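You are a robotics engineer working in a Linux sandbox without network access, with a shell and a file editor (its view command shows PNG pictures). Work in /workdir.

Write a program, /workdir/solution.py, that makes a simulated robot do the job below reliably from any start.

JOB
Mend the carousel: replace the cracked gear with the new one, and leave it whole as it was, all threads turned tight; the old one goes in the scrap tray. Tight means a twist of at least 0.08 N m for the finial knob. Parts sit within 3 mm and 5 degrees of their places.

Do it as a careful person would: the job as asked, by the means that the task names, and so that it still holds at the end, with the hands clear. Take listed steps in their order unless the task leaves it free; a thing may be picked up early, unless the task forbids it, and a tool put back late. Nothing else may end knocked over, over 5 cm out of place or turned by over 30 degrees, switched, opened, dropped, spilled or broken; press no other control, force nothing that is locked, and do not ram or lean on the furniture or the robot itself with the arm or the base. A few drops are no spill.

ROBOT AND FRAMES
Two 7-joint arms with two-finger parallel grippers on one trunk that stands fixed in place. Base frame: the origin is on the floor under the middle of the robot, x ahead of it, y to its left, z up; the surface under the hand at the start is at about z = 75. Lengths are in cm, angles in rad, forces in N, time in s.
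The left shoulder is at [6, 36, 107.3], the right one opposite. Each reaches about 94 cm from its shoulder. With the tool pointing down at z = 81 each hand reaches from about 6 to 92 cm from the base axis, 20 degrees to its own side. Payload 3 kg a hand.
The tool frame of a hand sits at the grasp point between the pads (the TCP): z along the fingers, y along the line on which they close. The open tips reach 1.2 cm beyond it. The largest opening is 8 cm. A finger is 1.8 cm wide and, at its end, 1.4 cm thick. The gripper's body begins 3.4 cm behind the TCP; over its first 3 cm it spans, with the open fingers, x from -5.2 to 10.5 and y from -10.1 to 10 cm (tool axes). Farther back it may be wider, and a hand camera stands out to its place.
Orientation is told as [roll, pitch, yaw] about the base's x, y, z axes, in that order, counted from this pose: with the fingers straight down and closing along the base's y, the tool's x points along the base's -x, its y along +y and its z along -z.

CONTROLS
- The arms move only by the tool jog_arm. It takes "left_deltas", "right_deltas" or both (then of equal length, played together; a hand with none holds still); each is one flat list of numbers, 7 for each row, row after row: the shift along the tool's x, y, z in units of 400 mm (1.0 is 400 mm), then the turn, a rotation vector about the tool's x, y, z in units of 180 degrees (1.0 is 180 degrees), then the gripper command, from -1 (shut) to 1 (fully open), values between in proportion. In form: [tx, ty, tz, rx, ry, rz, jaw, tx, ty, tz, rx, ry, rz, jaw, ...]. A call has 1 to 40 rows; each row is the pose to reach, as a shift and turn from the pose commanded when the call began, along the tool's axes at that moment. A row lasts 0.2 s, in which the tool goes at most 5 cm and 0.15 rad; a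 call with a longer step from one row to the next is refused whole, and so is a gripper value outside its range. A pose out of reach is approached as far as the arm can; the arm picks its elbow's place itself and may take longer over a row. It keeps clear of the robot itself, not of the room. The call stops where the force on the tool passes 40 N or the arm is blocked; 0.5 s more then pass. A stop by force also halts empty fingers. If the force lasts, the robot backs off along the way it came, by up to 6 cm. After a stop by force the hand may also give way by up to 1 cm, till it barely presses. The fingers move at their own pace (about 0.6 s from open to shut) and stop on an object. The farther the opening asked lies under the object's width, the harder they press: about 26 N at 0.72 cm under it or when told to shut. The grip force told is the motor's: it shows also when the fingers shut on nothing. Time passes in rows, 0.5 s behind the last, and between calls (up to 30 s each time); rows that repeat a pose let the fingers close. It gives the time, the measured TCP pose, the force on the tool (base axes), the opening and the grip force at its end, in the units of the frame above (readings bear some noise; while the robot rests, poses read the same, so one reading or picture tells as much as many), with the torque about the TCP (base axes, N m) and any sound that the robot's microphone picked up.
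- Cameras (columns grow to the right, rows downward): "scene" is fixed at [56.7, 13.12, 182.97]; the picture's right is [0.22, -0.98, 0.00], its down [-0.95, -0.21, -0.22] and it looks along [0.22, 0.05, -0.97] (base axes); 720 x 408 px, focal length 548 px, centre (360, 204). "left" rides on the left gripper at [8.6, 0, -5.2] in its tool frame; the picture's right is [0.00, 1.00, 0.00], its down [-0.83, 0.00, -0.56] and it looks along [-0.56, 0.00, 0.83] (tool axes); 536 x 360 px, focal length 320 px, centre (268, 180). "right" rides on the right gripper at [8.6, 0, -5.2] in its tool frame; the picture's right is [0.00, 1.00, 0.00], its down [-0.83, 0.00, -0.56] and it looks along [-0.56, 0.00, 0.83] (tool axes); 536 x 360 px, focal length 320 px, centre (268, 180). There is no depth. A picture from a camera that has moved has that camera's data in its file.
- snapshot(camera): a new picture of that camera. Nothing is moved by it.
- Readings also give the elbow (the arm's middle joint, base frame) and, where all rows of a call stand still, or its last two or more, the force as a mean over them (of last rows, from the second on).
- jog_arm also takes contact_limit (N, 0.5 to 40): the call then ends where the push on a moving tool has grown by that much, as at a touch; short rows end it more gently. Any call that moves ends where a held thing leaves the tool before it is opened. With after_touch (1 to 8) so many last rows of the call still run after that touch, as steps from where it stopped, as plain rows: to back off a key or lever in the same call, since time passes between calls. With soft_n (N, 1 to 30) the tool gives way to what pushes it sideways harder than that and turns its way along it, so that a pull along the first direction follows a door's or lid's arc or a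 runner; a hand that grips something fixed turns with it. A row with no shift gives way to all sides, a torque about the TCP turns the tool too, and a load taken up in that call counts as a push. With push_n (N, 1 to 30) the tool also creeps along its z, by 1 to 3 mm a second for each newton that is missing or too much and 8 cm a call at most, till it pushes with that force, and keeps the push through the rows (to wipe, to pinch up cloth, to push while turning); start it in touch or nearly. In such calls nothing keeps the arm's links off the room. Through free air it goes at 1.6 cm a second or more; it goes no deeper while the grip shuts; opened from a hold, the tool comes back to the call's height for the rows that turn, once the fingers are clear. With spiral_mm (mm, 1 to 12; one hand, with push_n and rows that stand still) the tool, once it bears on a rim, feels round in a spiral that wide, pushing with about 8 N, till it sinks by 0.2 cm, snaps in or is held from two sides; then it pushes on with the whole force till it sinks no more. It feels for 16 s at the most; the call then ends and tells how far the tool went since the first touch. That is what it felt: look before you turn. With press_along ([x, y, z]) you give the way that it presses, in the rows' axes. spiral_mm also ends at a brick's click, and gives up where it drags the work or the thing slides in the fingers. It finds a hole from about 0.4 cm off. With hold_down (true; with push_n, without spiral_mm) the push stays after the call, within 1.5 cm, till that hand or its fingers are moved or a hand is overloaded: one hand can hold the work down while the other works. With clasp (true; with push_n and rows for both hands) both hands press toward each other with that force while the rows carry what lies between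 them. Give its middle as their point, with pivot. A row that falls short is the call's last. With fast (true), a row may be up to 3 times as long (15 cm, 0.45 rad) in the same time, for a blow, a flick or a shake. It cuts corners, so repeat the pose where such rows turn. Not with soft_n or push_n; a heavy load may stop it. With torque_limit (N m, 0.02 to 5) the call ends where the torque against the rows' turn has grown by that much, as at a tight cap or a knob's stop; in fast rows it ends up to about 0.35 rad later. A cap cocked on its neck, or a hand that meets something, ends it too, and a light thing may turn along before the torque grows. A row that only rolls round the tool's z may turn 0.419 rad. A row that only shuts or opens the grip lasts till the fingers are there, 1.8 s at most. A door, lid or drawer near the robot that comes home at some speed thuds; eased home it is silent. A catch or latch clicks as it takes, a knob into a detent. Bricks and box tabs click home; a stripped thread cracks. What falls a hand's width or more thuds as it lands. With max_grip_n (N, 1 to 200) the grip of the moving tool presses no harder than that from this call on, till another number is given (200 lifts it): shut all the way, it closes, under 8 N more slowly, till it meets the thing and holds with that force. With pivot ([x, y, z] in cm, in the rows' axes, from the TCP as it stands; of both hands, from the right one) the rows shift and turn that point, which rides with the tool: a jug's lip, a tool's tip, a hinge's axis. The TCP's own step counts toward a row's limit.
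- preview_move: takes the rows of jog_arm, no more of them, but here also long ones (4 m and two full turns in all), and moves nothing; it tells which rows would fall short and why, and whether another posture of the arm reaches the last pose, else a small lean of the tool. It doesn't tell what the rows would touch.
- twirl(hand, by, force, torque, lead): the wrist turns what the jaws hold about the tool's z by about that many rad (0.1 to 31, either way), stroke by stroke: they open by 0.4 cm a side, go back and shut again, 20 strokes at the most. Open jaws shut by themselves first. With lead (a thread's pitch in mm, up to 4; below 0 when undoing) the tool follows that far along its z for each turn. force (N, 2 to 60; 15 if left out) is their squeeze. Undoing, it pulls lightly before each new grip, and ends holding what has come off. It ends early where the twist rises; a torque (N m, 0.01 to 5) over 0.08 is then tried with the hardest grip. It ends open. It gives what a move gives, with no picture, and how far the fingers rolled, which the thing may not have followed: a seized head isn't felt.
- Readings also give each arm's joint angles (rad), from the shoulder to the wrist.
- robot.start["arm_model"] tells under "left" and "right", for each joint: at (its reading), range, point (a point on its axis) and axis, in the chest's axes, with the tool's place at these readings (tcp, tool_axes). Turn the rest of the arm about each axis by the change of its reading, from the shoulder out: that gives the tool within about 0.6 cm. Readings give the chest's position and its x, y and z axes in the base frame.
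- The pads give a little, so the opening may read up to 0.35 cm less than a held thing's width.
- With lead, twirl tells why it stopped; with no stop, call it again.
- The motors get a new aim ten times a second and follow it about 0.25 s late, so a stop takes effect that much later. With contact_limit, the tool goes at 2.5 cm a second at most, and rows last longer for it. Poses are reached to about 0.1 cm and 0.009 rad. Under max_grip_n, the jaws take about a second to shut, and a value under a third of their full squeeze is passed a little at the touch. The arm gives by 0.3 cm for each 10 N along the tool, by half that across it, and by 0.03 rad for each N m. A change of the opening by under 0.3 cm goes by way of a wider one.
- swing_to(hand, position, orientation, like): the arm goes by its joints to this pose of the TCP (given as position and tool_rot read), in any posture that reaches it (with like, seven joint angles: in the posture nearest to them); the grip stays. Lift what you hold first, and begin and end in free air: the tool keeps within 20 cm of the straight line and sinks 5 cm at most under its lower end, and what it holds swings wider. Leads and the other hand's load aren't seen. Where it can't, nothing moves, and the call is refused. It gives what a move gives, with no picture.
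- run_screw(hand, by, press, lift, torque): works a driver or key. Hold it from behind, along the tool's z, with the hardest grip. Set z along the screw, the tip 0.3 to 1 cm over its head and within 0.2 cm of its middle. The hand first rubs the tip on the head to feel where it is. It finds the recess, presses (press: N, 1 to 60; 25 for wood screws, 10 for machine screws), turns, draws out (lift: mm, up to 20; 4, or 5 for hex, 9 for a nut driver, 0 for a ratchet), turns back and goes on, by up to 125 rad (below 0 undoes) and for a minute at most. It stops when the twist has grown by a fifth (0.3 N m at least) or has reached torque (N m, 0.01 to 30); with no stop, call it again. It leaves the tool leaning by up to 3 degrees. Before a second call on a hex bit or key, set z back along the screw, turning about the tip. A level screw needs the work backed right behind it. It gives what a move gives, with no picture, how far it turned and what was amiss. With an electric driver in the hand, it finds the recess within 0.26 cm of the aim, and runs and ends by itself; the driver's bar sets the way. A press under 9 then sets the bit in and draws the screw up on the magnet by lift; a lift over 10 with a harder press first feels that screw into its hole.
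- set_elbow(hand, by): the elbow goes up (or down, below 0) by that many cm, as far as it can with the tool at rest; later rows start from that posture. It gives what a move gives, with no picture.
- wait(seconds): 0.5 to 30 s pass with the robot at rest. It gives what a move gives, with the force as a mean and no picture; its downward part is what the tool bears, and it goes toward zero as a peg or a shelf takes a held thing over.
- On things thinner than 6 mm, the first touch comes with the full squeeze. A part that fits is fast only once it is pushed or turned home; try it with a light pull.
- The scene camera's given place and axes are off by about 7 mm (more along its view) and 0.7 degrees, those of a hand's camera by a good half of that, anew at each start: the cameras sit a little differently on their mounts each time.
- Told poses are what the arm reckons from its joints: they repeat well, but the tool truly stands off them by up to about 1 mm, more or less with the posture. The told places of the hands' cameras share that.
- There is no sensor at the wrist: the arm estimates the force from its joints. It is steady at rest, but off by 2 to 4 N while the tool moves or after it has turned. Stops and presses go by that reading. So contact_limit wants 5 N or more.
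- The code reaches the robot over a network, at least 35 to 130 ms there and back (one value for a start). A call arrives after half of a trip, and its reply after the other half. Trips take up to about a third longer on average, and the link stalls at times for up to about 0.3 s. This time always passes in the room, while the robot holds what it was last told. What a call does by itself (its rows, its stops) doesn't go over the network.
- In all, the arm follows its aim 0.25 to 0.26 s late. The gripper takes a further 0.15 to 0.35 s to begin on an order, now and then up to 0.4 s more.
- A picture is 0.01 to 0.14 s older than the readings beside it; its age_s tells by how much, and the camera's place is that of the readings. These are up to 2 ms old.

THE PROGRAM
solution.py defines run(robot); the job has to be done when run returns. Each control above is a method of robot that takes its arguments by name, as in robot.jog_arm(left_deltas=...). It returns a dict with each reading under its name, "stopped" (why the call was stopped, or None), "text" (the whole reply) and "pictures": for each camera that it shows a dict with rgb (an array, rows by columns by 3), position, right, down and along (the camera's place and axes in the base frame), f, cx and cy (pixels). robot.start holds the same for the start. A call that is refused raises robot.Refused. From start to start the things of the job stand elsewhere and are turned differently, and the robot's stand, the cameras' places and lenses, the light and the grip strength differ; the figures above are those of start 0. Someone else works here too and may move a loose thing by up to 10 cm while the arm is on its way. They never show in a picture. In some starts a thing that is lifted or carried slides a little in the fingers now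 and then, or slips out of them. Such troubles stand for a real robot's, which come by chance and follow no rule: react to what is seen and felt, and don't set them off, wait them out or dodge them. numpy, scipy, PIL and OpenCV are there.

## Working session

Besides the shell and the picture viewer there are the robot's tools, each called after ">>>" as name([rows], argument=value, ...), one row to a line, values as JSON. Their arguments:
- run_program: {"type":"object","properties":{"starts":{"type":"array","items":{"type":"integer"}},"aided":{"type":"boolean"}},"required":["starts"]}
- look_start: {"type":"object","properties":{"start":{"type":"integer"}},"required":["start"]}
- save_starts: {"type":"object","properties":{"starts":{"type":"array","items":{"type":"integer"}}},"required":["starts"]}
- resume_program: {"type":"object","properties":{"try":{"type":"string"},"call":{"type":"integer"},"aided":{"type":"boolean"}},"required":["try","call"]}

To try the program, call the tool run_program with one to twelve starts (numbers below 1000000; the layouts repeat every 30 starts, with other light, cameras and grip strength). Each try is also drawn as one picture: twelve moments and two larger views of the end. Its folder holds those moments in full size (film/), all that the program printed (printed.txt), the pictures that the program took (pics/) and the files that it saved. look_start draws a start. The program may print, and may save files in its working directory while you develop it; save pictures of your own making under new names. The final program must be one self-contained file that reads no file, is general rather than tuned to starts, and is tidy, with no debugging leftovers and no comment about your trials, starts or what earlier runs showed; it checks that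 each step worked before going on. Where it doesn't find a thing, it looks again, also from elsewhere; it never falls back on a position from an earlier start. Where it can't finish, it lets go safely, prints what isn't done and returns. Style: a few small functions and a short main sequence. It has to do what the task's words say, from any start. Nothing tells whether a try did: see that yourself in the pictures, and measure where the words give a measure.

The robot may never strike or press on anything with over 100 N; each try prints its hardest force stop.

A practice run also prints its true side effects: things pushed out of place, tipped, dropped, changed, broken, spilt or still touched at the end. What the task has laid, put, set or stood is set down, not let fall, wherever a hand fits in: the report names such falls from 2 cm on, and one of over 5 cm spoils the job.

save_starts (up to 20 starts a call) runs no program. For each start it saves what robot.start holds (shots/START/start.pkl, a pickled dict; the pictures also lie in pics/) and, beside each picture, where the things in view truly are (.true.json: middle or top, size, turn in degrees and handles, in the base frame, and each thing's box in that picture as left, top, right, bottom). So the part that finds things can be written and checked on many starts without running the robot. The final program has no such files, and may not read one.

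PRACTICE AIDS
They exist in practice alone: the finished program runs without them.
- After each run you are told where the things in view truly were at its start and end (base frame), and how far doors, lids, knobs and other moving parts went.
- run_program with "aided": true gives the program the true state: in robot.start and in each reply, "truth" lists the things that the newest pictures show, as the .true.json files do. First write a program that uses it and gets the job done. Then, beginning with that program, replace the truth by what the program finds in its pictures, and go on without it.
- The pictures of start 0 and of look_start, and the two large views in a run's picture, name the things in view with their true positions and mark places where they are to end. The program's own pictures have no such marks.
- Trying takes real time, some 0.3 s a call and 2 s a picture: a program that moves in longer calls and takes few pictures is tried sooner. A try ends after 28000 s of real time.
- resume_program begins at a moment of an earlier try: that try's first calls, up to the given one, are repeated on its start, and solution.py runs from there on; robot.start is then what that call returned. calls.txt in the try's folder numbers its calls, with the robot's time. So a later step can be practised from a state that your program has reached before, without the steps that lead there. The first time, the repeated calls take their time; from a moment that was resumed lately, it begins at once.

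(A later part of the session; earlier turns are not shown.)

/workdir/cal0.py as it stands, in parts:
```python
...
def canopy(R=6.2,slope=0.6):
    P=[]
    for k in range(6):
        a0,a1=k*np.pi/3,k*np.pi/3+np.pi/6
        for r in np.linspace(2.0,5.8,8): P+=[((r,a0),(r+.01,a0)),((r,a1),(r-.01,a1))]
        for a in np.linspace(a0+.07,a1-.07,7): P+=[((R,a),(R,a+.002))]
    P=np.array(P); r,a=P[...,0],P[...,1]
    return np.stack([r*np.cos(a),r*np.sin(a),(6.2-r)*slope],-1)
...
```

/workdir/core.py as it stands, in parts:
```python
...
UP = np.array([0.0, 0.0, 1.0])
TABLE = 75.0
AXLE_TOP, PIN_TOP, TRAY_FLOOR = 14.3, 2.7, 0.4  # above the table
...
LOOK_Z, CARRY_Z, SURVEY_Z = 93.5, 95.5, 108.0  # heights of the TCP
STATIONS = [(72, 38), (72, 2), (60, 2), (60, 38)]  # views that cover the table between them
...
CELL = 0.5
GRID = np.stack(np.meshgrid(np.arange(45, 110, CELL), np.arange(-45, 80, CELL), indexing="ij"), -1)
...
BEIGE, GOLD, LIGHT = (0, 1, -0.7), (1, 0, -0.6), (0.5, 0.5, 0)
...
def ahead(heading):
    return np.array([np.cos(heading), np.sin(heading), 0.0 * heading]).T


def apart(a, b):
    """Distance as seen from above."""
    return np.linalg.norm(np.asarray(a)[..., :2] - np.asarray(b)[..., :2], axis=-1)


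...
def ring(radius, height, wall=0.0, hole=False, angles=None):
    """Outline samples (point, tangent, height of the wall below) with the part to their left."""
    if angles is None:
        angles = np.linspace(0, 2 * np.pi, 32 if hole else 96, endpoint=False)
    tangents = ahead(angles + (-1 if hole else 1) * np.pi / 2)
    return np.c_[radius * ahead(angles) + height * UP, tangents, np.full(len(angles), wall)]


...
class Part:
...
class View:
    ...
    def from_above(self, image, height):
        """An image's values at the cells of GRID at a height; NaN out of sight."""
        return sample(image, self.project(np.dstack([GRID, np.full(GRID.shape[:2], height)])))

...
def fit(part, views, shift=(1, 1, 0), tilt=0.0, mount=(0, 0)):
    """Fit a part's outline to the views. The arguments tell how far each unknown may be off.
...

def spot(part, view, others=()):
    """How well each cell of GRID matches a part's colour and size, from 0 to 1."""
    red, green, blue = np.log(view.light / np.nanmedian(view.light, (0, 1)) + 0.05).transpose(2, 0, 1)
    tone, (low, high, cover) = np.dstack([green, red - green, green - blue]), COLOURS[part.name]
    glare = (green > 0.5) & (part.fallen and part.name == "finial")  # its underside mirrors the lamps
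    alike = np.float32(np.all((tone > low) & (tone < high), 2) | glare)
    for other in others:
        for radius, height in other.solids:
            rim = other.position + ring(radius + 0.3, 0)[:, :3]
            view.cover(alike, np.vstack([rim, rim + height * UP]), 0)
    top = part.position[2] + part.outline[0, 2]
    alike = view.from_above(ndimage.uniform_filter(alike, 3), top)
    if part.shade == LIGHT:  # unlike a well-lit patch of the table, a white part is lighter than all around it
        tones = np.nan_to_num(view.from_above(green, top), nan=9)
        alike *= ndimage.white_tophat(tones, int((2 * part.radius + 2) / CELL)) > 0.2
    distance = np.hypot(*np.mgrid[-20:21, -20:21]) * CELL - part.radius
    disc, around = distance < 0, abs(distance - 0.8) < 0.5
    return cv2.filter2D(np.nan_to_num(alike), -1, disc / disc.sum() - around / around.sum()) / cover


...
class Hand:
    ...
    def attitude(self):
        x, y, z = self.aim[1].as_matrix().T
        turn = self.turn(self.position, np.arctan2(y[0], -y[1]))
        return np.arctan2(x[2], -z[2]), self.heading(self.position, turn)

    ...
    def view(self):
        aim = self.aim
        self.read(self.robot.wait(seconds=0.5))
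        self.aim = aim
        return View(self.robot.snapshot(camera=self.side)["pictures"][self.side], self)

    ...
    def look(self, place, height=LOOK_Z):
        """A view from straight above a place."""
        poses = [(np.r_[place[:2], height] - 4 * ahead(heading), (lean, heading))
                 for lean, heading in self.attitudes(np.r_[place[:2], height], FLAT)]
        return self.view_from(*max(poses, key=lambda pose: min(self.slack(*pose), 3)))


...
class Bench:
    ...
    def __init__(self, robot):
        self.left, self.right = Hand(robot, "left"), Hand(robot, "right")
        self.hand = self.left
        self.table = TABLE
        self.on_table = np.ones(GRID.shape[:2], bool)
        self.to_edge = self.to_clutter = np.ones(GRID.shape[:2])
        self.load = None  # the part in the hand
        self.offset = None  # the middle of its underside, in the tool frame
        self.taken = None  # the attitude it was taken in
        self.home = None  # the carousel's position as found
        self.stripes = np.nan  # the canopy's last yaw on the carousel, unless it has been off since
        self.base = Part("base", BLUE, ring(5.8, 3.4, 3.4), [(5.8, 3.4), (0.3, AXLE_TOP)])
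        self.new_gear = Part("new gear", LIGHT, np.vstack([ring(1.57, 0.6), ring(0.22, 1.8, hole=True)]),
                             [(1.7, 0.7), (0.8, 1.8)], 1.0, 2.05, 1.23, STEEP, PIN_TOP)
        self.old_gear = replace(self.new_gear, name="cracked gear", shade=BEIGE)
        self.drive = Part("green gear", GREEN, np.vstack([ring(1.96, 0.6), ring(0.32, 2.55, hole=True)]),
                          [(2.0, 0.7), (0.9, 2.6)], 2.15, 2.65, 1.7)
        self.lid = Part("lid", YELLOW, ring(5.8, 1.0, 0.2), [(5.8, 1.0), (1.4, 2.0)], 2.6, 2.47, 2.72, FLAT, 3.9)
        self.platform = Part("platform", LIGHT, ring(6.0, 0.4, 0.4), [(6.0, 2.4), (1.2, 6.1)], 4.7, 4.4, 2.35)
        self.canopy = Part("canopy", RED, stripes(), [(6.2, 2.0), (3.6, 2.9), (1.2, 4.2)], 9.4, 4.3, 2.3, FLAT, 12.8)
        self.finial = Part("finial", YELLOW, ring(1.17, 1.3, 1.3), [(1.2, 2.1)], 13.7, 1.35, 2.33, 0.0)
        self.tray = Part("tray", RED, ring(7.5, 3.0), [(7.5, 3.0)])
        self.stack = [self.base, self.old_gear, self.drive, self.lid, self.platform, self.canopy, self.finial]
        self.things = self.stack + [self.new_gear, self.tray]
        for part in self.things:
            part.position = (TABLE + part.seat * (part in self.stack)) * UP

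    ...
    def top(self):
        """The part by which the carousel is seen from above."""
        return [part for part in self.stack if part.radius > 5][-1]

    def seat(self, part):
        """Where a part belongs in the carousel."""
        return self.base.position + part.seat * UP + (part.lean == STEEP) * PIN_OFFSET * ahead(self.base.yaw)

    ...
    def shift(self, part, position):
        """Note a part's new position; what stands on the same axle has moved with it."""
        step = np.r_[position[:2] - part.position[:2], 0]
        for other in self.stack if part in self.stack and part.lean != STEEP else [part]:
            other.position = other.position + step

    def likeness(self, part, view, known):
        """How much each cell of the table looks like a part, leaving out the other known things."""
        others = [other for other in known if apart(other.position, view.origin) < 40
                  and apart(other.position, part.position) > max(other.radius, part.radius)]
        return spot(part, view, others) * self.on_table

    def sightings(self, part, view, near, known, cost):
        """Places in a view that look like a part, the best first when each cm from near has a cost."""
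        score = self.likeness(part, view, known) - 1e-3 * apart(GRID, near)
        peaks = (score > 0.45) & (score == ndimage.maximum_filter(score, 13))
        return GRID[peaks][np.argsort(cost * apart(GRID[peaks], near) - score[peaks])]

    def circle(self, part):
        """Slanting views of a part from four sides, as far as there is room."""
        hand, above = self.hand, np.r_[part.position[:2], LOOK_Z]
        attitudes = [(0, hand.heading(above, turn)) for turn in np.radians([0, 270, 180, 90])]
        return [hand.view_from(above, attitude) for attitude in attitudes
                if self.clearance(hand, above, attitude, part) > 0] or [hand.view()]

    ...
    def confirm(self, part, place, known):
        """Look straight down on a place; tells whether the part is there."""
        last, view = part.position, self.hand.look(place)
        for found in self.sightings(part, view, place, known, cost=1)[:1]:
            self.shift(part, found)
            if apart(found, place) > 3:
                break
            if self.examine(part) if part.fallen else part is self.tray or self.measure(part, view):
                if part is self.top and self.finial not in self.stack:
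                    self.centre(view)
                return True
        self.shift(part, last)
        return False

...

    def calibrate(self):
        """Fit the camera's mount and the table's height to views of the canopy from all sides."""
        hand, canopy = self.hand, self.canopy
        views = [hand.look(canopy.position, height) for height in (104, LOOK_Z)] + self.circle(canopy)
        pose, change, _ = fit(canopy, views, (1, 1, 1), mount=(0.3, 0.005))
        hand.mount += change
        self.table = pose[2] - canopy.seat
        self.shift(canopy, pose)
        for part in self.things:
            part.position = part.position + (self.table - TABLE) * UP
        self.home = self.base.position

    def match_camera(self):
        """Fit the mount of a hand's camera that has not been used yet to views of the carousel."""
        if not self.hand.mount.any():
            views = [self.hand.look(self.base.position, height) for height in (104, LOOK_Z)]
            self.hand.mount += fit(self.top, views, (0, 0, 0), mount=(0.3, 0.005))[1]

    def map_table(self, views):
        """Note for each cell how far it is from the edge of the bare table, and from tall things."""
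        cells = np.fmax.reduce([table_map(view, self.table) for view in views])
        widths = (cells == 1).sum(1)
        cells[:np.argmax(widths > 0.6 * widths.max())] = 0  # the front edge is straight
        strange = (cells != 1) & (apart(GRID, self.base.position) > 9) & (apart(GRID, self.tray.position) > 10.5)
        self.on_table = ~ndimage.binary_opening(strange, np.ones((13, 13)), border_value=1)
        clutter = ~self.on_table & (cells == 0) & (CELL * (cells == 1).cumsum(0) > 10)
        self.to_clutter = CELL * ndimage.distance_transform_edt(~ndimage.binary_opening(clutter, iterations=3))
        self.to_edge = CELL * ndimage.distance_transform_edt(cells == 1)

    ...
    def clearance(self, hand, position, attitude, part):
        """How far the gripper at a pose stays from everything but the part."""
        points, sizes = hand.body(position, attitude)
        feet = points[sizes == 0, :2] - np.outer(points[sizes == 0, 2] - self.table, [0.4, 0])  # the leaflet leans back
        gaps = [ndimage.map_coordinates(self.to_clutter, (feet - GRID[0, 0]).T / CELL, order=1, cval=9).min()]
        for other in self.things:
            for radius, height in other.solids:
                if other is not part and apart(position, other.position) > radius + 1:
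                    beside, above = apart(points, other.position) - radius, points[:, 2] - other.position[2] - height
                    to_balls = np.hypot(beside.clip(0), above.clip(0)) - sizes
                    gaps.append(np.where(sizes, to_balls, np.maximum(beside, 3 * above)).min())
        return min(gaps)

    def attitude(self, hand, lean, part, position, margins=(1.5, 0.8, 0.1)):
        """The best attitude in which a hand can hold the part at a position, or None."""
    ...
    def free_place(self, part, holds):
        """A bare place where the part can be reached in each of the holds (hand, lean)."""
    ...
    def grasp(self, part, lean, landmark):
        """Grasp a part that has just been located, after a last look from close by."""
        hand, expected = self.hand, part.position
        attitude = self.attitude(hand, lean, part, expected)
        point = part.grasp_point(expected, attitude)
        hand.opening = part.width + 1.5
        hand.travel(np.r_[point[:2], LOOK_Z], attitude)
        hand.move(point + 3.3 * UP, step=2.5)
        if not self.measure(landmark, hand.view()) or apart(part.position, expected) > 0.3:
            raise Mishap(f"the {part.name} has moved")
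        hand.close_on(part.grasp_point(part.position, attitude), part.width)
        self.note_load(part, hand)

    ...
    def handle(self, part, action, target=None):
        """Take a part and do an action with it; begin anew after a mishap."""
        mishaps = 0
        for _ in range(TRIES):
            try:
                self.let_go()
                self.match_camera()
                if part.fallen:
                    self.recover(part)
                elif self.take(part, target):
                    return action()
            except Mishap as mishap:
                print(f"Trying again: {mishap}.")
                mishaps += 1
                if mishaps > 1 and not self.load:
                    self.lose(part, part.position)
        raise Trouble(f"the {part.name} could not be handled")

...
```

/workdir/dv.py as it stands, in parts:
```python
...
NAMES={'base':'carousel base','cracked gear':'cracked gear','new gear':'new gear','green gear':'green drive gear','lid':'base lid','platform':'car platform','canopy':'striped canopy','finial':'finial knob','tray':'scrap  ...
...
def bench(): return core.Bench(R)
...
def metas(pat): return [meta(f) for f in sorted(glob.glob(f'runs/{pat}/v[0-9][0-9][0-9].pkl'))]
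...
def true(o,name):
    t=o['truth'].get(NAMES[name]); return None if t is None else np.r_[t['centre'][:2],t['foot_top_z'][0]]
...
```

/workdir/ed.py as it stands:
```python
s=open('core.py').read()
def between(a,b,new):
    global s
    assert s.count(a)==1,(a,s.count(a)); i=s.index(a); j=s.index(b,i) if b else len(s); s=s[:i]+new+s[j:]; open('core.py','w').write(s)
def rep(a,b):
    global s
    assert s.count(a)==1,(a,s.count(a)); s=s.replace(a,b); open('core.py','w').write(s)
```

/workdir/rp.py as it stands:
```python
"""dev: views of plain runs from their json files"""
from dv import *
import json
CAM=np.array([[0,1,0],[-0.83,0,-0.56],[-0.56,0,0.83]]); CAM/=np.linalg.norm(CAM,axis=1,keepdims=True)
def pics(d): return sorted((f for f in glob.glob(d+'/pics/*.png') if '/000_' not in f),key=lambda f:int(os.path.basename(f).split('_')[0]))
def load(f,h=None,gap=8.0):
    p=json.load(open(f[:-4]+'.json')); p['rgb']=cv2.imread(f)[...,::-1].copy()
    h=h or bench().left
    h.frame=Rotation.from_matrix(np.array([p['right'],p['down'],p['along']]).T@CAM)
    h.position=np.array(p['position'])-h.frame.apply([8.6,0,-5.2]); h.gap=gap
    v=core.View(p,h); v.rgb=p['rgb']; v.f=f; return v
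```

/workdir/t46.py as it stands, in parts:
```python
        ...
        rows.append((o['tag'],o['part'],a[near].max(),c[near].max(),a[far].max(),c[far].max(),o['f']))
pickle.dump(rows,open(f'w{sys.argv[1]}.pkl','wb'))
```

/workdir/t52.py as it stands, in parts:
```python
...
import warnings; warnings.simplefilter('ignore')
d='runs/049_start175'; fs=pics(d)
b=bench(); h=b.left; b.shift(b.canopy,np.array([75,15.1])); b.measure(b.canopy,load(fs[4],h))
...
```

View /workdir/pics/a.png

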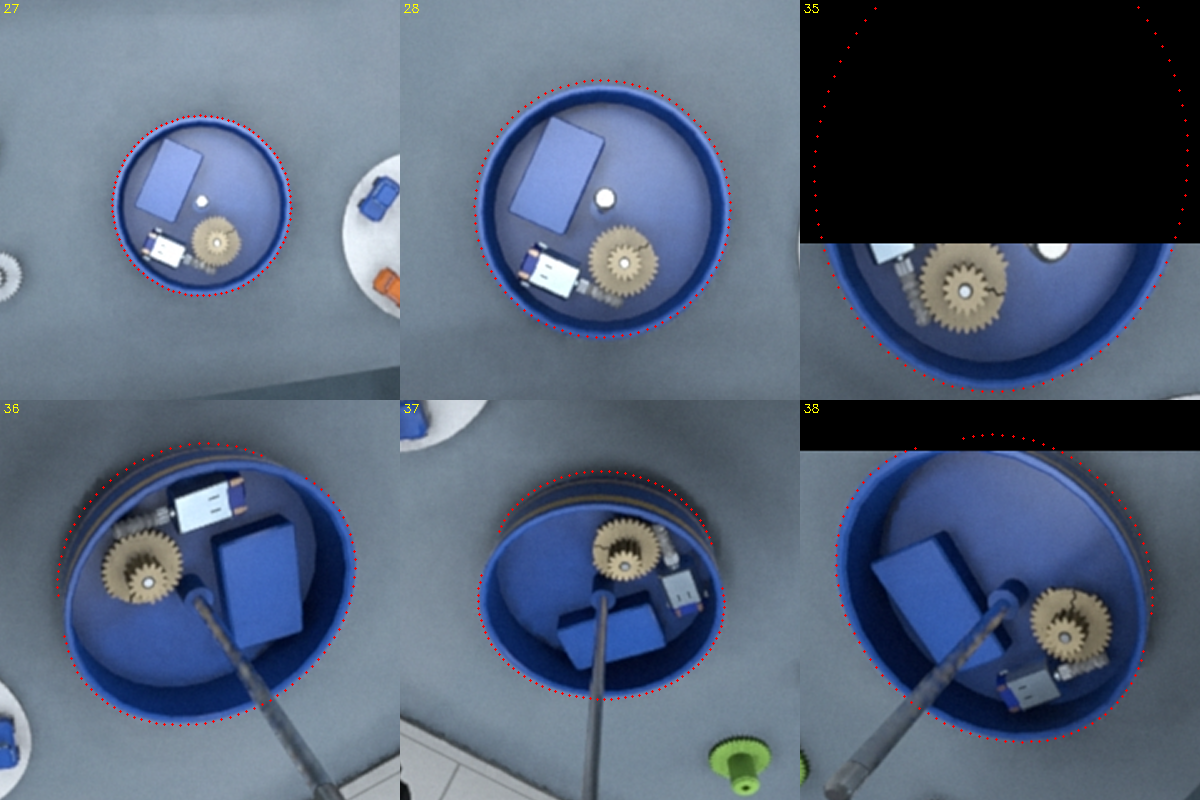

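```bash
cd /workdir && cat > t53.py <<'E'
from rp import *
import warnings; warnings.simplefilter('ignore')
d='runs/049_start175'; fs=pics(d); c=np.array([75.58,14.9,75.05])
for name in 'gear','rim','both':
 for ks,sh in ((27,28,35,36,37,38),(1,1,0)),((27,28,35,36,37,38),(1,1,1)):
    b=bench(); h=b.right; b.stack=b.stack[:2]; b.base.position=c; g=b.old_gear; g.position=np.array([72.98,14.32,76.05])
    t={'gear':g,'rim':replace(b.base,outline=ring(5.8,3.4)),'both':Part("axle", LIGHT, ring(0.215, AXLE_TOP), [], position=c)}[name]
    r=fit(t,[load(fs[k],h) for k in ks],sh,mount=(0.3,0.005)); h.mount+=r[1]; out=[]; dz=r[0][2]-t.position[2]
    for k,gap in (30,8),(31,2.73),(35,8),(36,8),(37,8),(38,8):
        g.position=np.array([72.7,14.2,76.05+dz]); out.append(fit(g,[load(fs[k],h,gap)])[0][:2])
    print(name,sh,r[0][:3],r[1][:3],np.degrees(r[1][3:]),'%.2f'%r[2],*out)
E
OMP_NUM_THREADS=1 python t53.py; grep -h "mount" runs/03[5-9]*/printed.txt runs/04[3-6]*/printed.txt | grep -v "fit canopy" | cut -c1-200 | head -20;  grep -h "mount" runs/03[5-9]*/printed.txt runs/04[3-6]*/printed.txt | grep "fit canopy" | sed 's/\].*//' | awk '{print $NF}' | sort -n | tr '\n' ' '
```

```text
gear (1, 1, 0) [72.69 14.23 76.05] [ 0.21  0.05 -0.78] [-0.01 -0.3   0.51] 0.98 [72.66 14.23] [72.82 14.31] [72.7  14.22] [72.68 14.23] [72.71 14.24] [72.69 14.21]
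gear (1, 1, 1) [72.7  14.23 76.  ] [ 0.2   0.07 -0.78] [ 0.01 -0.28  0.48] 0.98 [72.68 14.24] [72.82 14.33] [72.71 14.23] [72.69 14.23] [72.72 14.24] [72.7  14.21]
rim (1, 1, 0) [75.37 14.86 75.05] [ 0.19 -0.39 -0.43] [-0.85 -0.24  0.37] 0.94 [72.57 14.27] [72.61 14.08] [72.73 14.27] [72.8  14.28] [72.76 14.28] [72.76 14.28]
rim (1, 1, 1) [75.39 14.86 74.65] [ 0.18  0.07 -0.69] [-0.23 -0.2   0.3 ] 1.00 [72.79 14.26] [72.73 14.26] [72.73 14.26] [72.81 14.28] [72.8  14.31] [72.77 14.28]
both (1, 1, 0) [75.53 14.9  75.05] [ 0.23 -0.   -0.04] [ 0.38 -0.67  0.88] 0.50 [72.34 14.12] [72.65 13.91] [72.77 14.26] [72.95 14.43] [72.81 14.53] [72.69 14.33]
both (1, 1, 1) [75.61 14.91 74.92] [ 0.2   0.08 -0.02] [ 0.34 -0.58  0.67] 0.50 [72.45 14.15] [72.66 13.94] [72.85 14.27] [72.97 14.49] [72.8  14.51] [72.78 14.3 ]
   fit base [80.24  9.97 74.99] d [0. 0. 0.] ang [-144.2    0.     0. ] share 1.00 err [ 0.04 -0.03] mount [-0.52 -0.13  1.43] [-0.02  0.65 -0.09]
   fit base [79.32  8.06 74.97] d [0. 0. 0.] ang [-155.4    0.     0. ] share 1.00 err [-0.08 -0.04] mount [-0.21 -0.36  0.86] [-0.34  0.12 -0.02]
   fit base [80.93 11.29 75.05] d [0. 0. 0.] ang [-171.1    0.     0. ] share 1.00 err [ 0.03 -0.01] mount [-0.07  0.14  0.04] [-0.08 -0.18  0.02]
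   fit base [79.   10.03 74.99] d [0. 0. 0.] ang [-102.4    0.     0. ] share 1.00 err [-0.1  -0.07] mount [-0.34  0.33  1.12] [-0.04 -0.24  0.03]
   fit base [79.35  8.86 75.05] d [0. 0. 0.] ang [-115.5    0.     0. ] share 1.00 err [ 0.15 -0.14] mount [-0.12  0.64  0.06] [ 0.3   0.09 -0.01]
   fit base [75.22  0.57 74.97] d [0. 0. 0.] ang [161.7   0.    0. ] share 1.00 mount [-0.57 -0.27  0.83] [ 0.03 -0.06 -0.  ]
   fit base [69.02 17.   74.95] d [0. 0. 0.] ang [-167.3    0.     0. ] share 1.00 mount [ 0.41 -0.07  0.13] [-0.26  0.24 -0.02]
   fit base [80.58 10.37 74.99] d [0. 0. 0.] ang [-142.9    0.     0. ] share 1.00 mount [0.49 0.18 1.04] [-0.29  0.04 -0.  ]
   fit base [75.05 14.7  75.01] d [0. 0. 0.] ang [-173.6    0.     0. ] share 1.00 mount [-0.55  0.58 -0.06] [ 0.07  0.14 -0.02]
   fit base [79.3   9.2  74.96] d [0. 0. 0.] ang [-107.    0.    0.] share 1.00 mount [ 0.37  0.12 -0.42] [-0.22 -0.05  0.01]
   fit base [69.07 16.85 74.92] d [0. 0. 0.] ang [-169.1    0.     0. ] share 1.00 mount [ 0.37  0.37 -0.36] [-0.11 -0.13  0.02]
   fit base [80.45 10.07 75.02] d [0. 0. 0.] ang [-145.1    0.     0. ] share 1.00 mount [-0.06 -0.02 -0.04] [-0.03 -0.06  0.01]
   fit base [75.51  0.52 75.05] d [0. 0. 0.] ang [170.7   0.    0. ] share 1.00 mount [0.05 0.16 0.95] [ 0.24 -0.25  0.03]
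   fit base [79.6   7.75 75.01] d [0. 0. 0.] ang [-152.6    0.     0. ] share 1.00 mount [-0.03 -0.14  0.48] [-0.13  0.04 -0.01]
   fit base [80.24 10.01 74.99] d [0. 0. 0.] ang [-145.5    0.     0. ] share 1.00 mount [0.13 0.08 0.26] [ 0.41 -0.12  0.02]
   fit base [79.7   7.93 75.01] d [0. 0. 0.] ang [-152.7    0.     0. ] share 1.00 mount [-0.37 -0.04  1.07] [-0.12  0.03 -0.01]
   fit base [78.84 10.02 75.05] d [0. 0. 0.] ang [-97.8   0.    0. ] share 1.00 mount [-0.3  -1.    1.52] [ 0.12  0.18 -0.03]
   fit base [78.77  9.61 74.96] d [0. 0. 0.] ang [-115.9    0.     0. ] share 1.00 mount [-0.22  0.1   0.12] [-0.04 -0.12  0.01]
84.27 84.3 84.3 84.32 84.33 84.34 84.34 84.34 84.34 84.35 84.35 84.35 84.35 84.36 84.36 84.37 84.37 84.37 84.37 84.37 84.37 84.38 84.38 84.38 84.39 84.39 84.39 84.39 84.39 84.39 84.39 84.39 84.39 84.39 84.4 84.4 84.4 84.4 84.4 84.4 84.4 84.4 84.4 84.4 84.41 84.41 84.41 84.41 84.41 84.41 84.41 84.41 84.41 84.41 84.42 84.42 84.42 84.42 84.42 84.42 84.42 84.42 84.42 84.43 84.43 84.43 84.43 84.43 84.43 84.43 84.43 84.44 84.44 84.44 84.44 84.44 84.44 84.44 84.44 84.44 84.44 84.44 84.45 84.45 84.45 84.45 84.45 84.45 84.45 84.45 84.46 84.46 84.47 84.47 84.47 84.48 84.49 84.5 84.52 84.52 84.53 84.53 84.53 84.55 
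```

```bash
cd /workdir && python - <<'E'
from ed import *
rep('''def spot(part, view, others=()):
    """How well each cell of GRID matches a part's colour and size, from 0 to 1."""
    red, green, blue = np.log(view.light / np.nanmedian(view.light, (0, 1)) + 0.05).transpose(2, 0, 1)
''','''def spot(part, view, table_colour, others):
    """How well each cell of GRID matches a part's colour and size, from 0 to 1."""
    red, green, blue = np.log(view.light / table_colour + 0.05).transpose(2, 0, 1)
''')
rep('''        return spot(part, view, others) * self.on_table
''','''        bare = [view.from_above(view.light[..., channel], self.table)[self.to_edge > 0] for channel in range(3)]
        return spot(part, view, np.nanmedian(bare, 1), others) * self.on_table
''')
rep('''        for found in self.sightings(part, view, place, known, cost=1)[:1]:
''','''        unmoved = apart(place, last) < 1 and fit(part, [view])[2] > 0.9
        for found in [last] if unmoved else self.sightings(part, view, place, known, cost=1)[:1]:
''')
between('    def calibrate(self):','    def map_table(self, views):','''    def fit_camera(self, doubt):
        """Fit the camera's mount to views of the carousel from all sides; returns the pose of its top."""
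        views = [self.hand.look(self.base.position, height) for height in (104, LOOK_Z)] + self.circle(self.top)
        pose, change, _ = fit(self.top, views, [doubt] * 3, mount=(0.3, 0.005))
        self.hand.mount += change
        return pose

    def calibrate(self):
        """Fit the camera, and with it the carousel's position and the table's height."""
        pose = self.fit_camera(doubt=1)
        self.table = pose[2] - self.canopy.seat
        self.shift(self.canopy, pose)
        for part in self.things:
            part.position = part.position + (self.table - TABLE) * UP
        self.home = self.base.position

''')
rep('''                self.match_camera()
''','''                if not self.hand.mount.any():
                    self.fit_camera(doubt=0.15)
''')
rep("apart(part.position, expected) > 0.3:","apart(part.position, expected) > 0.6:")
E
grep -n "def map_table" -B3 -A12 core.py
cat > t54.py <<'E'
# old and new likeness on every confirmed view; shares of fits at empty places
from rp import *
import core_v7 as old, warnings; warnings.simplefilter('ignore')
rows=[]; empty=[]; rng=np.random.default_rng(0)
for d in sorted(glob.glob('runs/03[3-9]_*')+glob.glob('runs/04[0-6]_*'))[int(sys.argv[1])::2]:
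    ms=metas(os.path.basename(d))
    if len(ms)<16 or 'look' not in ms[3]['who'] or abs(ms[3]['pos'][2]-108)>1: continue
    b=bench()
    for t in b.things: t.position=ms[14]['things'][t.name][0]
    b.table=ms[14]['table']; b.map_table([view(dict(m,mount=ms[14]['mount'])) for m in ms[:4]])
    for k,o in enumerate(ms[:-1]):
        if k<12 or 'confirm' not in o['who'] or 'circle' in o['who'] or o['part'] not in o['things']: continue
        n=ms[k+1]; p=n['things'][o['part']][0]
        if (np.allclose(p,o['things'][o['part']][0],atol=1e-9) and o['part']!='tray') or apart(p,o['pic']['position'])>6: continue
        v=view(o)
        for t in b.things: t.position,t.yaw=n['things'][t.name]
        part=[t for t in b.things if t.name==o['part']][0]; part.fallen='examine' in n['who']
        others=[x for x in b.things if apart(x.position,v.origin)<40 and apart(x.position,p)>max(x.radius,part.radius)]
        near=apart(GRID,p)<1.5; far=(apart(GRID,p)>part.radius+2)&(apart(GRID,p)<14)
        a=old.spot(part,v,others)*b.on_table; c=b.likeness(part,v,b.things)
        rows.append((o['tag'],o['part']+'*'*part.fallen,a[near].max(),c[near].max(),a[far].max(),c[far].max(),o['f']))
        if not part.fallen:
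            q=p+rng.uniform(.5,10)*ahead(rng.uniform(0,6.3)); r=fit(replace(part,position=q),[v])
            empty.append((o['tag'],o['part'],apart(q,p),apart(r[0],p),r[2],fit(part,[v])[2]))
pickle.dump(rows,open(f'w{sys.argv[1]}.pkl','wb')); pickle.dump(empty,open(f'w{sys.argv[1]}c.pkl','wb'))
E
cat > t55.py <<'E'
import pickle,numpy as np
np.set_printoptions(suppress=True,precision=2,linewidth=200)
rows=pickle.load(open('w0.pkl','rb'))+pickle.load(open('w1.pkl','rb')); E=pickle.load(open('w0c.pkl','rb'))+pickle.load(open('w1c.pkl','rb'))
for n in sorted({x[1] for x in rows}):
    r=[x for x in rows if x[1]==n]; a=np.array([x[2:6] for x in r]); print(n,len(r),'true old',np.percentile(a[:,0],[0,1,5,50]),'new',np.percentile(a[:,1],[0,1,5,50]),'false>.45',(a[:,2:]>.45).sum(0))
    print('    low',*[f'{x[0]} {x[2]:.2f}>{x[3]:.2f};' for x in sorted(r,key=lambda x:x[3])[:5]])
    e=[x for x in E if x[1]==n]
    if e: print('    wrong fits',*[f'{x[0]} off {x[3]:.1f} share {x[4]:.2f};' for x in sorted([x for x in e if x[3]>.15],key=lambda x:-x[4])[:3]],'right>.9: %.2f'%np.mean([x[5]>.9 for x in e]))
E
(OMP_NUM_THREADS=1 python t54.py 0 & OMP_NUM_THREADS=1 python t54.py 1; wait); python t55.py
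```

```text
647-            part.position = part.position + (self.table - TABLE) * UP
648-        self.home = self.base.position
649-
650:    def map_table(self, views):
651-        """Note for each cell how far it is from the edge of the bare table, and from tall things."""
652-        cells = np.fmax.reduce([table_map(view, self.table) for view in views])
653-        widths = (cells == 1).sum(1)
654-        cells[:np.argmax(widths > 0.6 * widths.max())] = 0  # the front edge is straight
655-        strange = (cells != 1) & (apart(GRID, self.base.position) > 9) & (apart(GRID, self.tray.position) > 10.5)
656-        self.on_table = ~ndimage.binary_opening(strange, np.ones((13, 13)), border_value=1)
657-        clutter = ~self.on_table & (cells == 0) & (CELL * (cells == 1).cumsum(0) > 10)
658-        self.to_clutter = CELL * ndimage.distance_transform_edt(~ndimage.binary_opening(clutter, iterations=3))
659-        self.to_edge = CELL * ndimage.distance_transform_edt(cells == 1)
660-
661-    def survey(self):
662-        self.right.rest()
base 302 true old [0.72 0.8  0.81 0.94] new [0.73 0.8  0.81 0.94] false>.45 [0 0]
    low 033_21#249 0.72>0.73; 038_15#253 0.80>0.79; 033_8#266 0.80>0.80; 043_53#260 0.79>0.80; 039_36#251 0.79>0.80;
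    wrong fits 038_1#183 off 9.9 share 0.41; 045_80#181 off 8.5 share 0.41; 039_34#268 off 1.0 share 0.35; right>.9: 1.00
canopy 483 true old [0.66 0.72 0.75 0.79] new [0.66 0.73 0.75 0.8 ] false>.45 [0 0]
    low 043_51#334 0.66>0.66; 039_39#45 0.67>0.67; 039_39#108 0.67>0.67; 045_75#317 0.69>0.68; 033_25#45 0.71>0.72;
    wrong fits 043_55#112 off 8.3 share 0.41; 046_59#346 off 8.0 share 0.38; 046_56#45 off 8.2 share 0.37; right>.9: 1.00
canopy* 18 true old [0.37 0.38 0.42 0.53] new [0.4  0.41 0.44 0.53] false>.45 [0 0]
    low 037_12#282 0.37>0.40; 037_20#283 0.44>0.44; 037_12#216 0.42>0.45; 035_12#445 0.43>0.48; 037_4#144 0.49>0.49;
cracked gear 167 true old [0.89 0.94 1.06 1.17] new [0.93 0.94 1.03 1.15] false>.45 [0 0]
    low 039_42#175 1.11>0.93; 038_7#175 0.90>0.93; 046_57#182 1.15>0.95; 033_7#175 0.89>0.98; 039_39#180 1.09>1.02;
    wrong fits 033_22#177 off 2.6 share 0.52; 046_109#222 off 2.2 share 0.48; 034_12#260 off 4.3 share 0.47; right>.9: 0.99
finial 111 true old [0.71 0.78 0.85 1.09] new [0.84 0.84 0.88 1.09] false>.45 [0 0]
    low 033_15#395 0.84>0.84; 037_4#119 0.84>0.84; 044_3#257 0.84>0.87; 044_4#282 0.83>0.87; 036_10#122 0.88>0.88;
    wrong fits 038_5#330 off 1.1 share 0.52; 043_70#338 off 1.1 share 0.41; 045_66#359 off 1.0 share 0.36; right>.9: 1.00
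finial* 145 true old [0.   0.   0.36 0.97] new [0.   0.   0.36 0.97] false>.45 [56 51]
    low 046_54#291 0.00>0.00; 046_54#586 0.00>0.00; 046_54#140 0.00>0.00; 046_54#750 0.00>0.00; 046_54#709 0.06>0.06;
green gear 202 true old [0.55 0.77 1.   1.08] new [0.55 0.75 1.   1.07] false>.45 [0 0]
    low 035_21#252 0.55>0.55; 037_21#391 0.64>0.63; 036_21#382 0.77>0.75; 046_109#200 0.81>0.78; 038_7#228 0.89>0.81;
    wrong fits 033_25#153 off 3.8 share 0.46; 037_18#272 off 2.1 share 0.44; 035_0#620 off 1.1 share 0.42; right>.9: 0.99
green gear* 22 true old [0.72 0.76 0.94 1.13] new [0.72 0.76 0.94 1.12] false>.45 [0 0]
    low 036_0#450 0.72>0.72; 035_16#546 0.93>0.93; 037_10#324 1.02>1.03; 037_0#406 1.09>1.08; 037_0#364 1.09>1.08;
lid 258 true old [0.59 0.63 0.95 1.  ] new [0.64 0.68 0.97 1.01] false>.45 [0 0]
    low 033_21#137 0.59>0.64; 036_21#323 0.59>0.64; 035_21#189 0.61>0.65; 033_21#273 0.64>0.69; 037_21#326 0.77>0.84;
    wrong fits 045_61#277 off 7.6 share 0.28; 043_51#268 off 10.0 share 0.20; 037_16#444 off 0.5 share 0.20; right>.9: 1.00
lid* 7 true old [0.68 0.69 0.69 0.75] new [0.68 0.69 0.69 0.75] false>.45 [0 0]
    low 036_8#366 0.68>0.68; 036_4#368 0.72>0.72; 037_9#249 0.74>0.74; 036_10#387 0.75>0.75; 036_10#409 0.78>0.79;
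new gear 248 true old [0.68 0.94 1.2  1.29] new [1.07 1.14 1.17 1.26] false>.45 [89  3]
    low 034_12#123 1.27>1.07; 033_3#244 1.25>1.12; 034_10#139 1.24>1.14; 038_28#200 1.22>1.14; 034_10#123 1.22>1.15;
    wrong fits 038_28#42 off 9.6 share 0.64; 033_3#244 off 8.7 share 0.50; 033_7#42 off 1.7 share 0.48; right>.9: 1.00
new gear* 14 true old [0.5  0.5  0.54 1.08] new [0.47 0.51 0.66 1.03] false>.45 [8 2]
    low 036_6#495 0.50>0.47; 035_11#392 0.78>0.76; 035_12#590 0.92>0.81; 036_4#448 0.87>0.83; 036_12#259 0.87>0.86;
platform 259 true old [0.55 0.67 0.79 0.94] new [0.72 0.8  0.85 0.94] false>.45 [26  5]
    low 043_65#312 0.76>0.72; 033_21#276 0.55>0.76; 039_30#309 0.81>0.78; 043_65#286 0.78>0.81; 046_57#328 0.77>0.81;
    wrong fits 043_53#287 off 4.5 share 0.44; 036_18#334 off 5.4 share 0.40; 033_3#129 off 7.7 share 0.40; right>.9: 1.00
platform* 15 true old [0.35 0.38 0.5  0.62] new [0.35 0.38 0.49 0.62] false>.45 [0 1]
    low 036_18#386 0.35>0.35; 036_16#148 0.56>0.55; 036_20#374 0.57>0.57; 037_10#232 0.58>0.57; 037_6#232 0.60>0.60;
tray 162 true old [0.89 0.92 0.94 1.  ] new [0.91 0.92 0.94 1.  ] false>.45 [0 0]
    low 039_36#191 0.92>0.91; 045_66#198 0.94>0.91; 033_21#191 0.92>0.92; 039_40#193 0.95>0.93; 033_15#189 0.89>0.93;
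    wrong fits 033_15#189 off 2.5 share 0.32; 038_28#172 off 2.3 share 0.32; 045_80#184 off 2.5 share 0.31; right>.9: 0.00
```

```bash
cd /workdir && python - <<'E'
from ed import *
rep('''        self.to_edge = self.to_clutter = np.ones(GRID.shape[:2])
''','''        self.to_edge = self.to_clutter = np.ones(GRID.shape[:2])
        self.shelf = np.inf  # the y just past the table's left end, where a shelf may stand
''')
rep('''        self.to_edge = CELL * ndimage.distance_transform_edt(cells == 1)
''','''        self.to_edge = CELL * ndimage.distance_transform_edt(cells == 1)
        self.shelf = GRID[self.to_edge > 3][:, 1].max() + 4
''')
rep('''        hand, above = self.hand, np.r_[part.position[:2], LOOK_Z]
''','''        hand, above = self.hand, np.array([part.position[0], min(part.position[1], self.shelf - 12), LOOK_Z])
''')
rep('''        gaps = [ndimage.map_coordinates(self.to_clutter, (feet - GRID[0, 0]).T / CELL, order=1, cval=9).min()]
''','''        gaps = [ndimage.map_coordinates(self.to_clutter, (feet - GRID[0, 0]).T / CELL, order=1, cval=9).min(),
                self.shelf - (points[:, 1] + sizes).max()]
''')
E
cat t28.py
cat > t56.py <<'E'
# first guesses, shelf line and parking plans of all surveys
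from rp import *
import warnings; warnings.simplefilter('ignore')
T={}
for s in range(30):
    T[s]={}
    for f in glob.glob(f'shots/{s}/**/*.true.json',recursive=True):
        j=json.load(open(f))
        for t in (j if isinstance(j,list) else j['things']):
            if 'centre' in t: T[s][t['name']]=np.array(t['centre'][:2])
seen=set(); out=[]
for d in sorted(glob.glob('runs/0[345][0-9]_*'),reverse=True):
    s=int(d.split('start')[1]); fs=pics(d)[:4]
    if s in seen or len(fs)<4 or s%2!=int(sys.argv[1]): continue
    b=bench(); views=[load(f,b.left) for f in fs]
    if any(abs(v.origin[2]-117.6)>1 or apart(v.origin,st)>3 for v,st in zip(views,STATIONS)): continue
    seen.add(s); row=[s]
    for part in b.canopy,b.tray,b.new_gear:
        sc=sum(b.likeness(part,v,b.things).clip(0)**2 for v in views)
        g=GRID.reshape(-1,2)[sc.argmax()]; t=T[s%30].get(NAMES[part.name],g)
        row+=[sc[apart(GRID,t)<3].max(),sc[apart(GRID,t)>part.radius+3].max()]
        b.shift(part,t)
        if part is b.tray: b.map_table(views)
    row.append(b.shelf)
    for part in b.finial,b.canopy,b.platform,b.lid,b.drive:
        try:
            b.load=None; b.taken=b.attitude(b.left,part.lean,part,part.position) or (part.lean,0); b.load=part
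            p=b.free_place(part,[(b.left,part.lean)]); a=b.attitude(b.left,part.lean,part,p)
            b.stack.remove(part); part.position=p; part.heading=a[1]; row+=list(p[:2])
        except Trouble: row+=[np.nan]*2
    b.load=None; bad=0
    for part in b.new_gear,b.drive,b.lid,b.platform,b.canopy,b.finial:
        bad+=b.attitude(b.left,part.lean,part,part.position) is None
        part.position=b.seat(part)
    out.append(row+[bad])
pickle.dump(out,open(f'w{sys.argv[1]}b.pkl','wb'))
E
(OMP_NUM_THREADS=1 python t56.py 0 & OMP_NUM_THREADS=1 python t56.py 1; wait)
cat > t57.py <<'E'
import pickle,numpy as np
np.set_printoptions(suppress=True,precision=1,linewidth=200)
a=np.array(pickle.load(open('/workdir/w0b.pkl','rb'))+pickle.load(open('/workdir/w1b.pkl','rb')),float); print(len(a),'no room',a[np.isnan(a).any(1),0],'not retaken',a[a[:,-1]>0,0])
for k,n in enumerate(['canopy','tray','gear']):
    r=a[:,2+2*k]/a[:,1+2*k]; o=np.argsort(-r)[:5]; print(n,*[f'{a[i,0]:.0f}: {r[i]:.2f} of {a[i,1+2*k]:.2f};' for i in o])
for l in range(30):
    r=a[a[:,0]%30==l]; print(l,r[:,7],'largest y',r[:,9:18:2].max(1))
E
python t57.py
```

```text
from dv import *
import time
L=pickle.load(open('layouts.pkl','rb'))
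def setup(s):
    o=L[s]; b=bench(); b.on_table,b.to_edge,b.to_clutter=o['maps']; b.table=o['table']; b.base.yaw=o['yaw']
    for p in b.things: p.position=o['things'][p.name]
    return b
def plan(s):
    b=setup(s); res=[]
    for p in b.finial,b.canopy,b.platform,b.lid,b.drive:
        b.stack.remove(p); p.position=b.free_place(p,[(b.left,p.lean)])
        res.append((min(apart(p.position,b.left.shoulder),apart(p.position,b.right.shoulder)),b.to_edge[apart(GRID,p.position)<.3].min()))
    return b,np.array(res)
def draw(s,b):
    k=3; im=np.dstack([(b.to_edge>0)*110+(b.to_clutter==0)*50]*3).astype(np.uint8); im[abs(apart(GRID,b.left.shoulder)-78.5)<.25]=200
    im=cv2.resize(im,None,fx=k,fy=k,interpolation=0)
    for p,c in zip(b.things,[(0,0,255),(0,0,255),(0,255,0),(255,255,0),(255,255,255),(255,0,0),(200,150,0),(200,255,255),(255,120,0)]):
        q=(p.position[:2]-GRID[0,0])/CELL*k; cv2.circle(im,(int(q[1]),int(q[0])),int(p.radius/CELL*k),c,-1)
    im=cv2.resize(im[::-1,::-1],None,fx=1/k,fy=1/k,interpolation=cv2.INTER_AREA); cv2.putText(im,str(s),(3,122),0,.4,(255,255,0),1); return im
if __name__=='__main__':
    ims=[]; R_=[]; t0=time.time()
    for s in sorted(L):
        b,r=plan(s); ims.append(draw(s,b)); R_.append(r)
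    R_=np.array(R_); print('far',np.sort(R_[...,0].ravel())[::-1][:30].round(0),'edge',np.sort(R_[...,1].ravel())[:12],time.time()-t0); sheet(ims,5)
110 no room [] not retaken [139. 109.  79.  19.]
canopy 124: 0.21 of 0.37; 34: 0.17 of 0.41; 143: 0.15 of 0.56; 166: 0.11 of 0.69; 4: 0.11 of 0.44;
tray 139: 0.01 of 1.74; 109: 0.01 of 1.83; 15: 0.01 of 2.13; 75: 0.01 of 2.17; 19: 0.01 of 1.71;
gear 161: 0.60 of 3.13; 132: 0.41 of 3.08; 131: 0.27 of 3.69; 59: 0.27 of 2.56; 179: 0.27 of 3.22;
0 [78.  79.  78.  77.5] largest y [59.5 59.5 59.5 59.5]
1 [81.  83.5 83.5] largest y [53.5 53.5 53.5]
2 [67.5 68.5 68.  67.5] largest y [50.  50.  52.  55.5]
3 [64. 63. 62. 63.] largest y [49. 46. 46. 50.]
4 [79.  78.  78.5 77.5] largest y [54.5 54.  54.5 54.5]
5 [78.  79.  78.5] largest y [57.5 70.5 59.5]
6 [73.  73.  74.5 73. ] largest y [50. 50. 50. 50.]
7 [63.  63.5 63. ] largest y [48.5 49.  48.5]
8 [63.5 63.5 63.  62.5] largest y [49.  49.  46.5 47. ]
9 [63.  63.5 63.5 63. ] largest y [47.5 49.  48.5 47.5]
10 [73.5 73.5 73.5 73.5] largest y [60.5 60.5 60.5 55. ]
11 [77.5 79.5 78.5 78.5 78. ] largest y [59. 59. 59. 59. 59.]
12 [79.  79.  78.  77.5 78.  78. ] largest y [55.  65.5 64.  64.  55.  64. ]
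13 [69.  68.  68.5 69.5 68. ] largest y [59.5 59.5 59.5 59.5 59. ]
14 [68.  68.5 68.5 67.5] largest y [59.5 59.5 59.5 50. ]
15 [76.5 79.5 78. ] largest y [61.5 62.  61.5]
16 [83.5 83.5 83.5 83.5] largest y [59. 59. 59. 59.]
17 [72.5 73.  73.5 74.5 74. ] largest y [51.5 52.5 52.5 52.5 52.5]
18 [72.  73.  73.5 74. ] largest y [50. 50. 50. 50.]
19 [58.5 59.  58.  59. ] largest y [49.5 49.  48.5 50. ]
20 [68.  67.5 68. ] largest y [59.5 59.  59.5]
21 [63.5 63.  63.5] largest y [51. 51. 51.]
22 [78.  77.5 78. ] largest y [58.5 58.  58. ]
23 [68. 68.] largest y [50.  59.5]
24 [63.  63.  63.  64.5] largest y [47.  43.  43.5 50. ]
25 [67.5 69.  68. ] largest y [55.5 55.5 55.5]
26 [64.5 62.5 63. ] largest y [50.  46.  45.5]
27 [73.5 74.5] largest y [57. 57.]
28 [68.5 68.5 68.5] largest y [50. 56. 56.]
29 [73.5 72.  73. ] largest y [50. 50. 50.]
```

```bash
cd /workdir && sed -e "s/s%2!=int(sys.argv\[1\])/s%30!=19/" -e "s/        bad+=b.attitude(b.left,part.lean,part,part.position) is None/        a=b.attitude(b.left,part.lean,part,part.position); k=b.shelf; b.shelf=np.inf; print(s,part.name,part.position,a and np.degrees(a),b.attitude(b.left,part.lean,part,part.position) is not None,[(h.side,l) for h,l in b.holds_for(part,b.base)]); b.shelf=k/" -e "/^pickle.dump/d" t56.py > t58.py && OMP_NUM_THREADS=1 python t58.py | head -12
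```

```text
139 new gear [87.  -7.7 75. ] None False [('right', np.float64(0.5235987755982988)), ('left', np.float64(0.5235987755982988))]
139 green gear [81.5 24.  75. ] [42.   50.97] True [('left', np.float64(0.7330382858376184)), ('left', np.float64(0.7330382858376184))]
139 lid [77.  49.5 75. ] [42.   55.77] True [('left', np.float64(0.7330382858376184)), ('left', np.float64(0.7330382858376184))]
139 platform [77.5 35.5 75. ] [42.  44.6] True [('left', np.float64(0.7330382858376184)), ('left', np.float64(0.7330382858376184))]
139 canopy [71.  22.5 75. ] [42.   18.27] True [('left', np.float64(0.7330382858376184)), ('left', np.float64(0.7330382858376184))]
139 finial [71.  42.5 75. ] [ 0.   50.71] True [('left', 0.0), ('left', 0.0)]
109 new gear [87.  -7.7 75. ] None False [('right', np.float64(0.5235987755982988)), ('left', np.float64(0.5235987755982988))]
109 green gear [81. 24. 75.] [42.   58.41] True [('left', np.float64(0.7330382858376184)), ('left', np.float64(0.7330382858376184))]
109 lid [77.5 49.  75. ] [42.  47.8] True [('left', np.float64(0.7330382858376184)), ('left', np.float64(0.7330382858376184))]
109 platform [75.5 35.  75. ] [42.   44.18] True [('left', np.float64(0.7330382858376184)), ('left', np.float64(0.7330382858376184))]
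109 canopy [70.5 21.5 75. ] [42.   17.33] True [('left', np.float64(0.7330382858376184)), ('left', np.float64(0.7330382858376184))]
109 finial [70.5 43.  75. ] [ 0.   51.19] True [('left', 0.0), ('left', 0.0)]
```

```bash
cd /workdir && awk 'length>120{print FILENAME": "FNR": "length}' core.py; cp core.py core_v9.py && cat core.py dev.py > solution.py && python -c "import solution"
```

```text
(no output)
```

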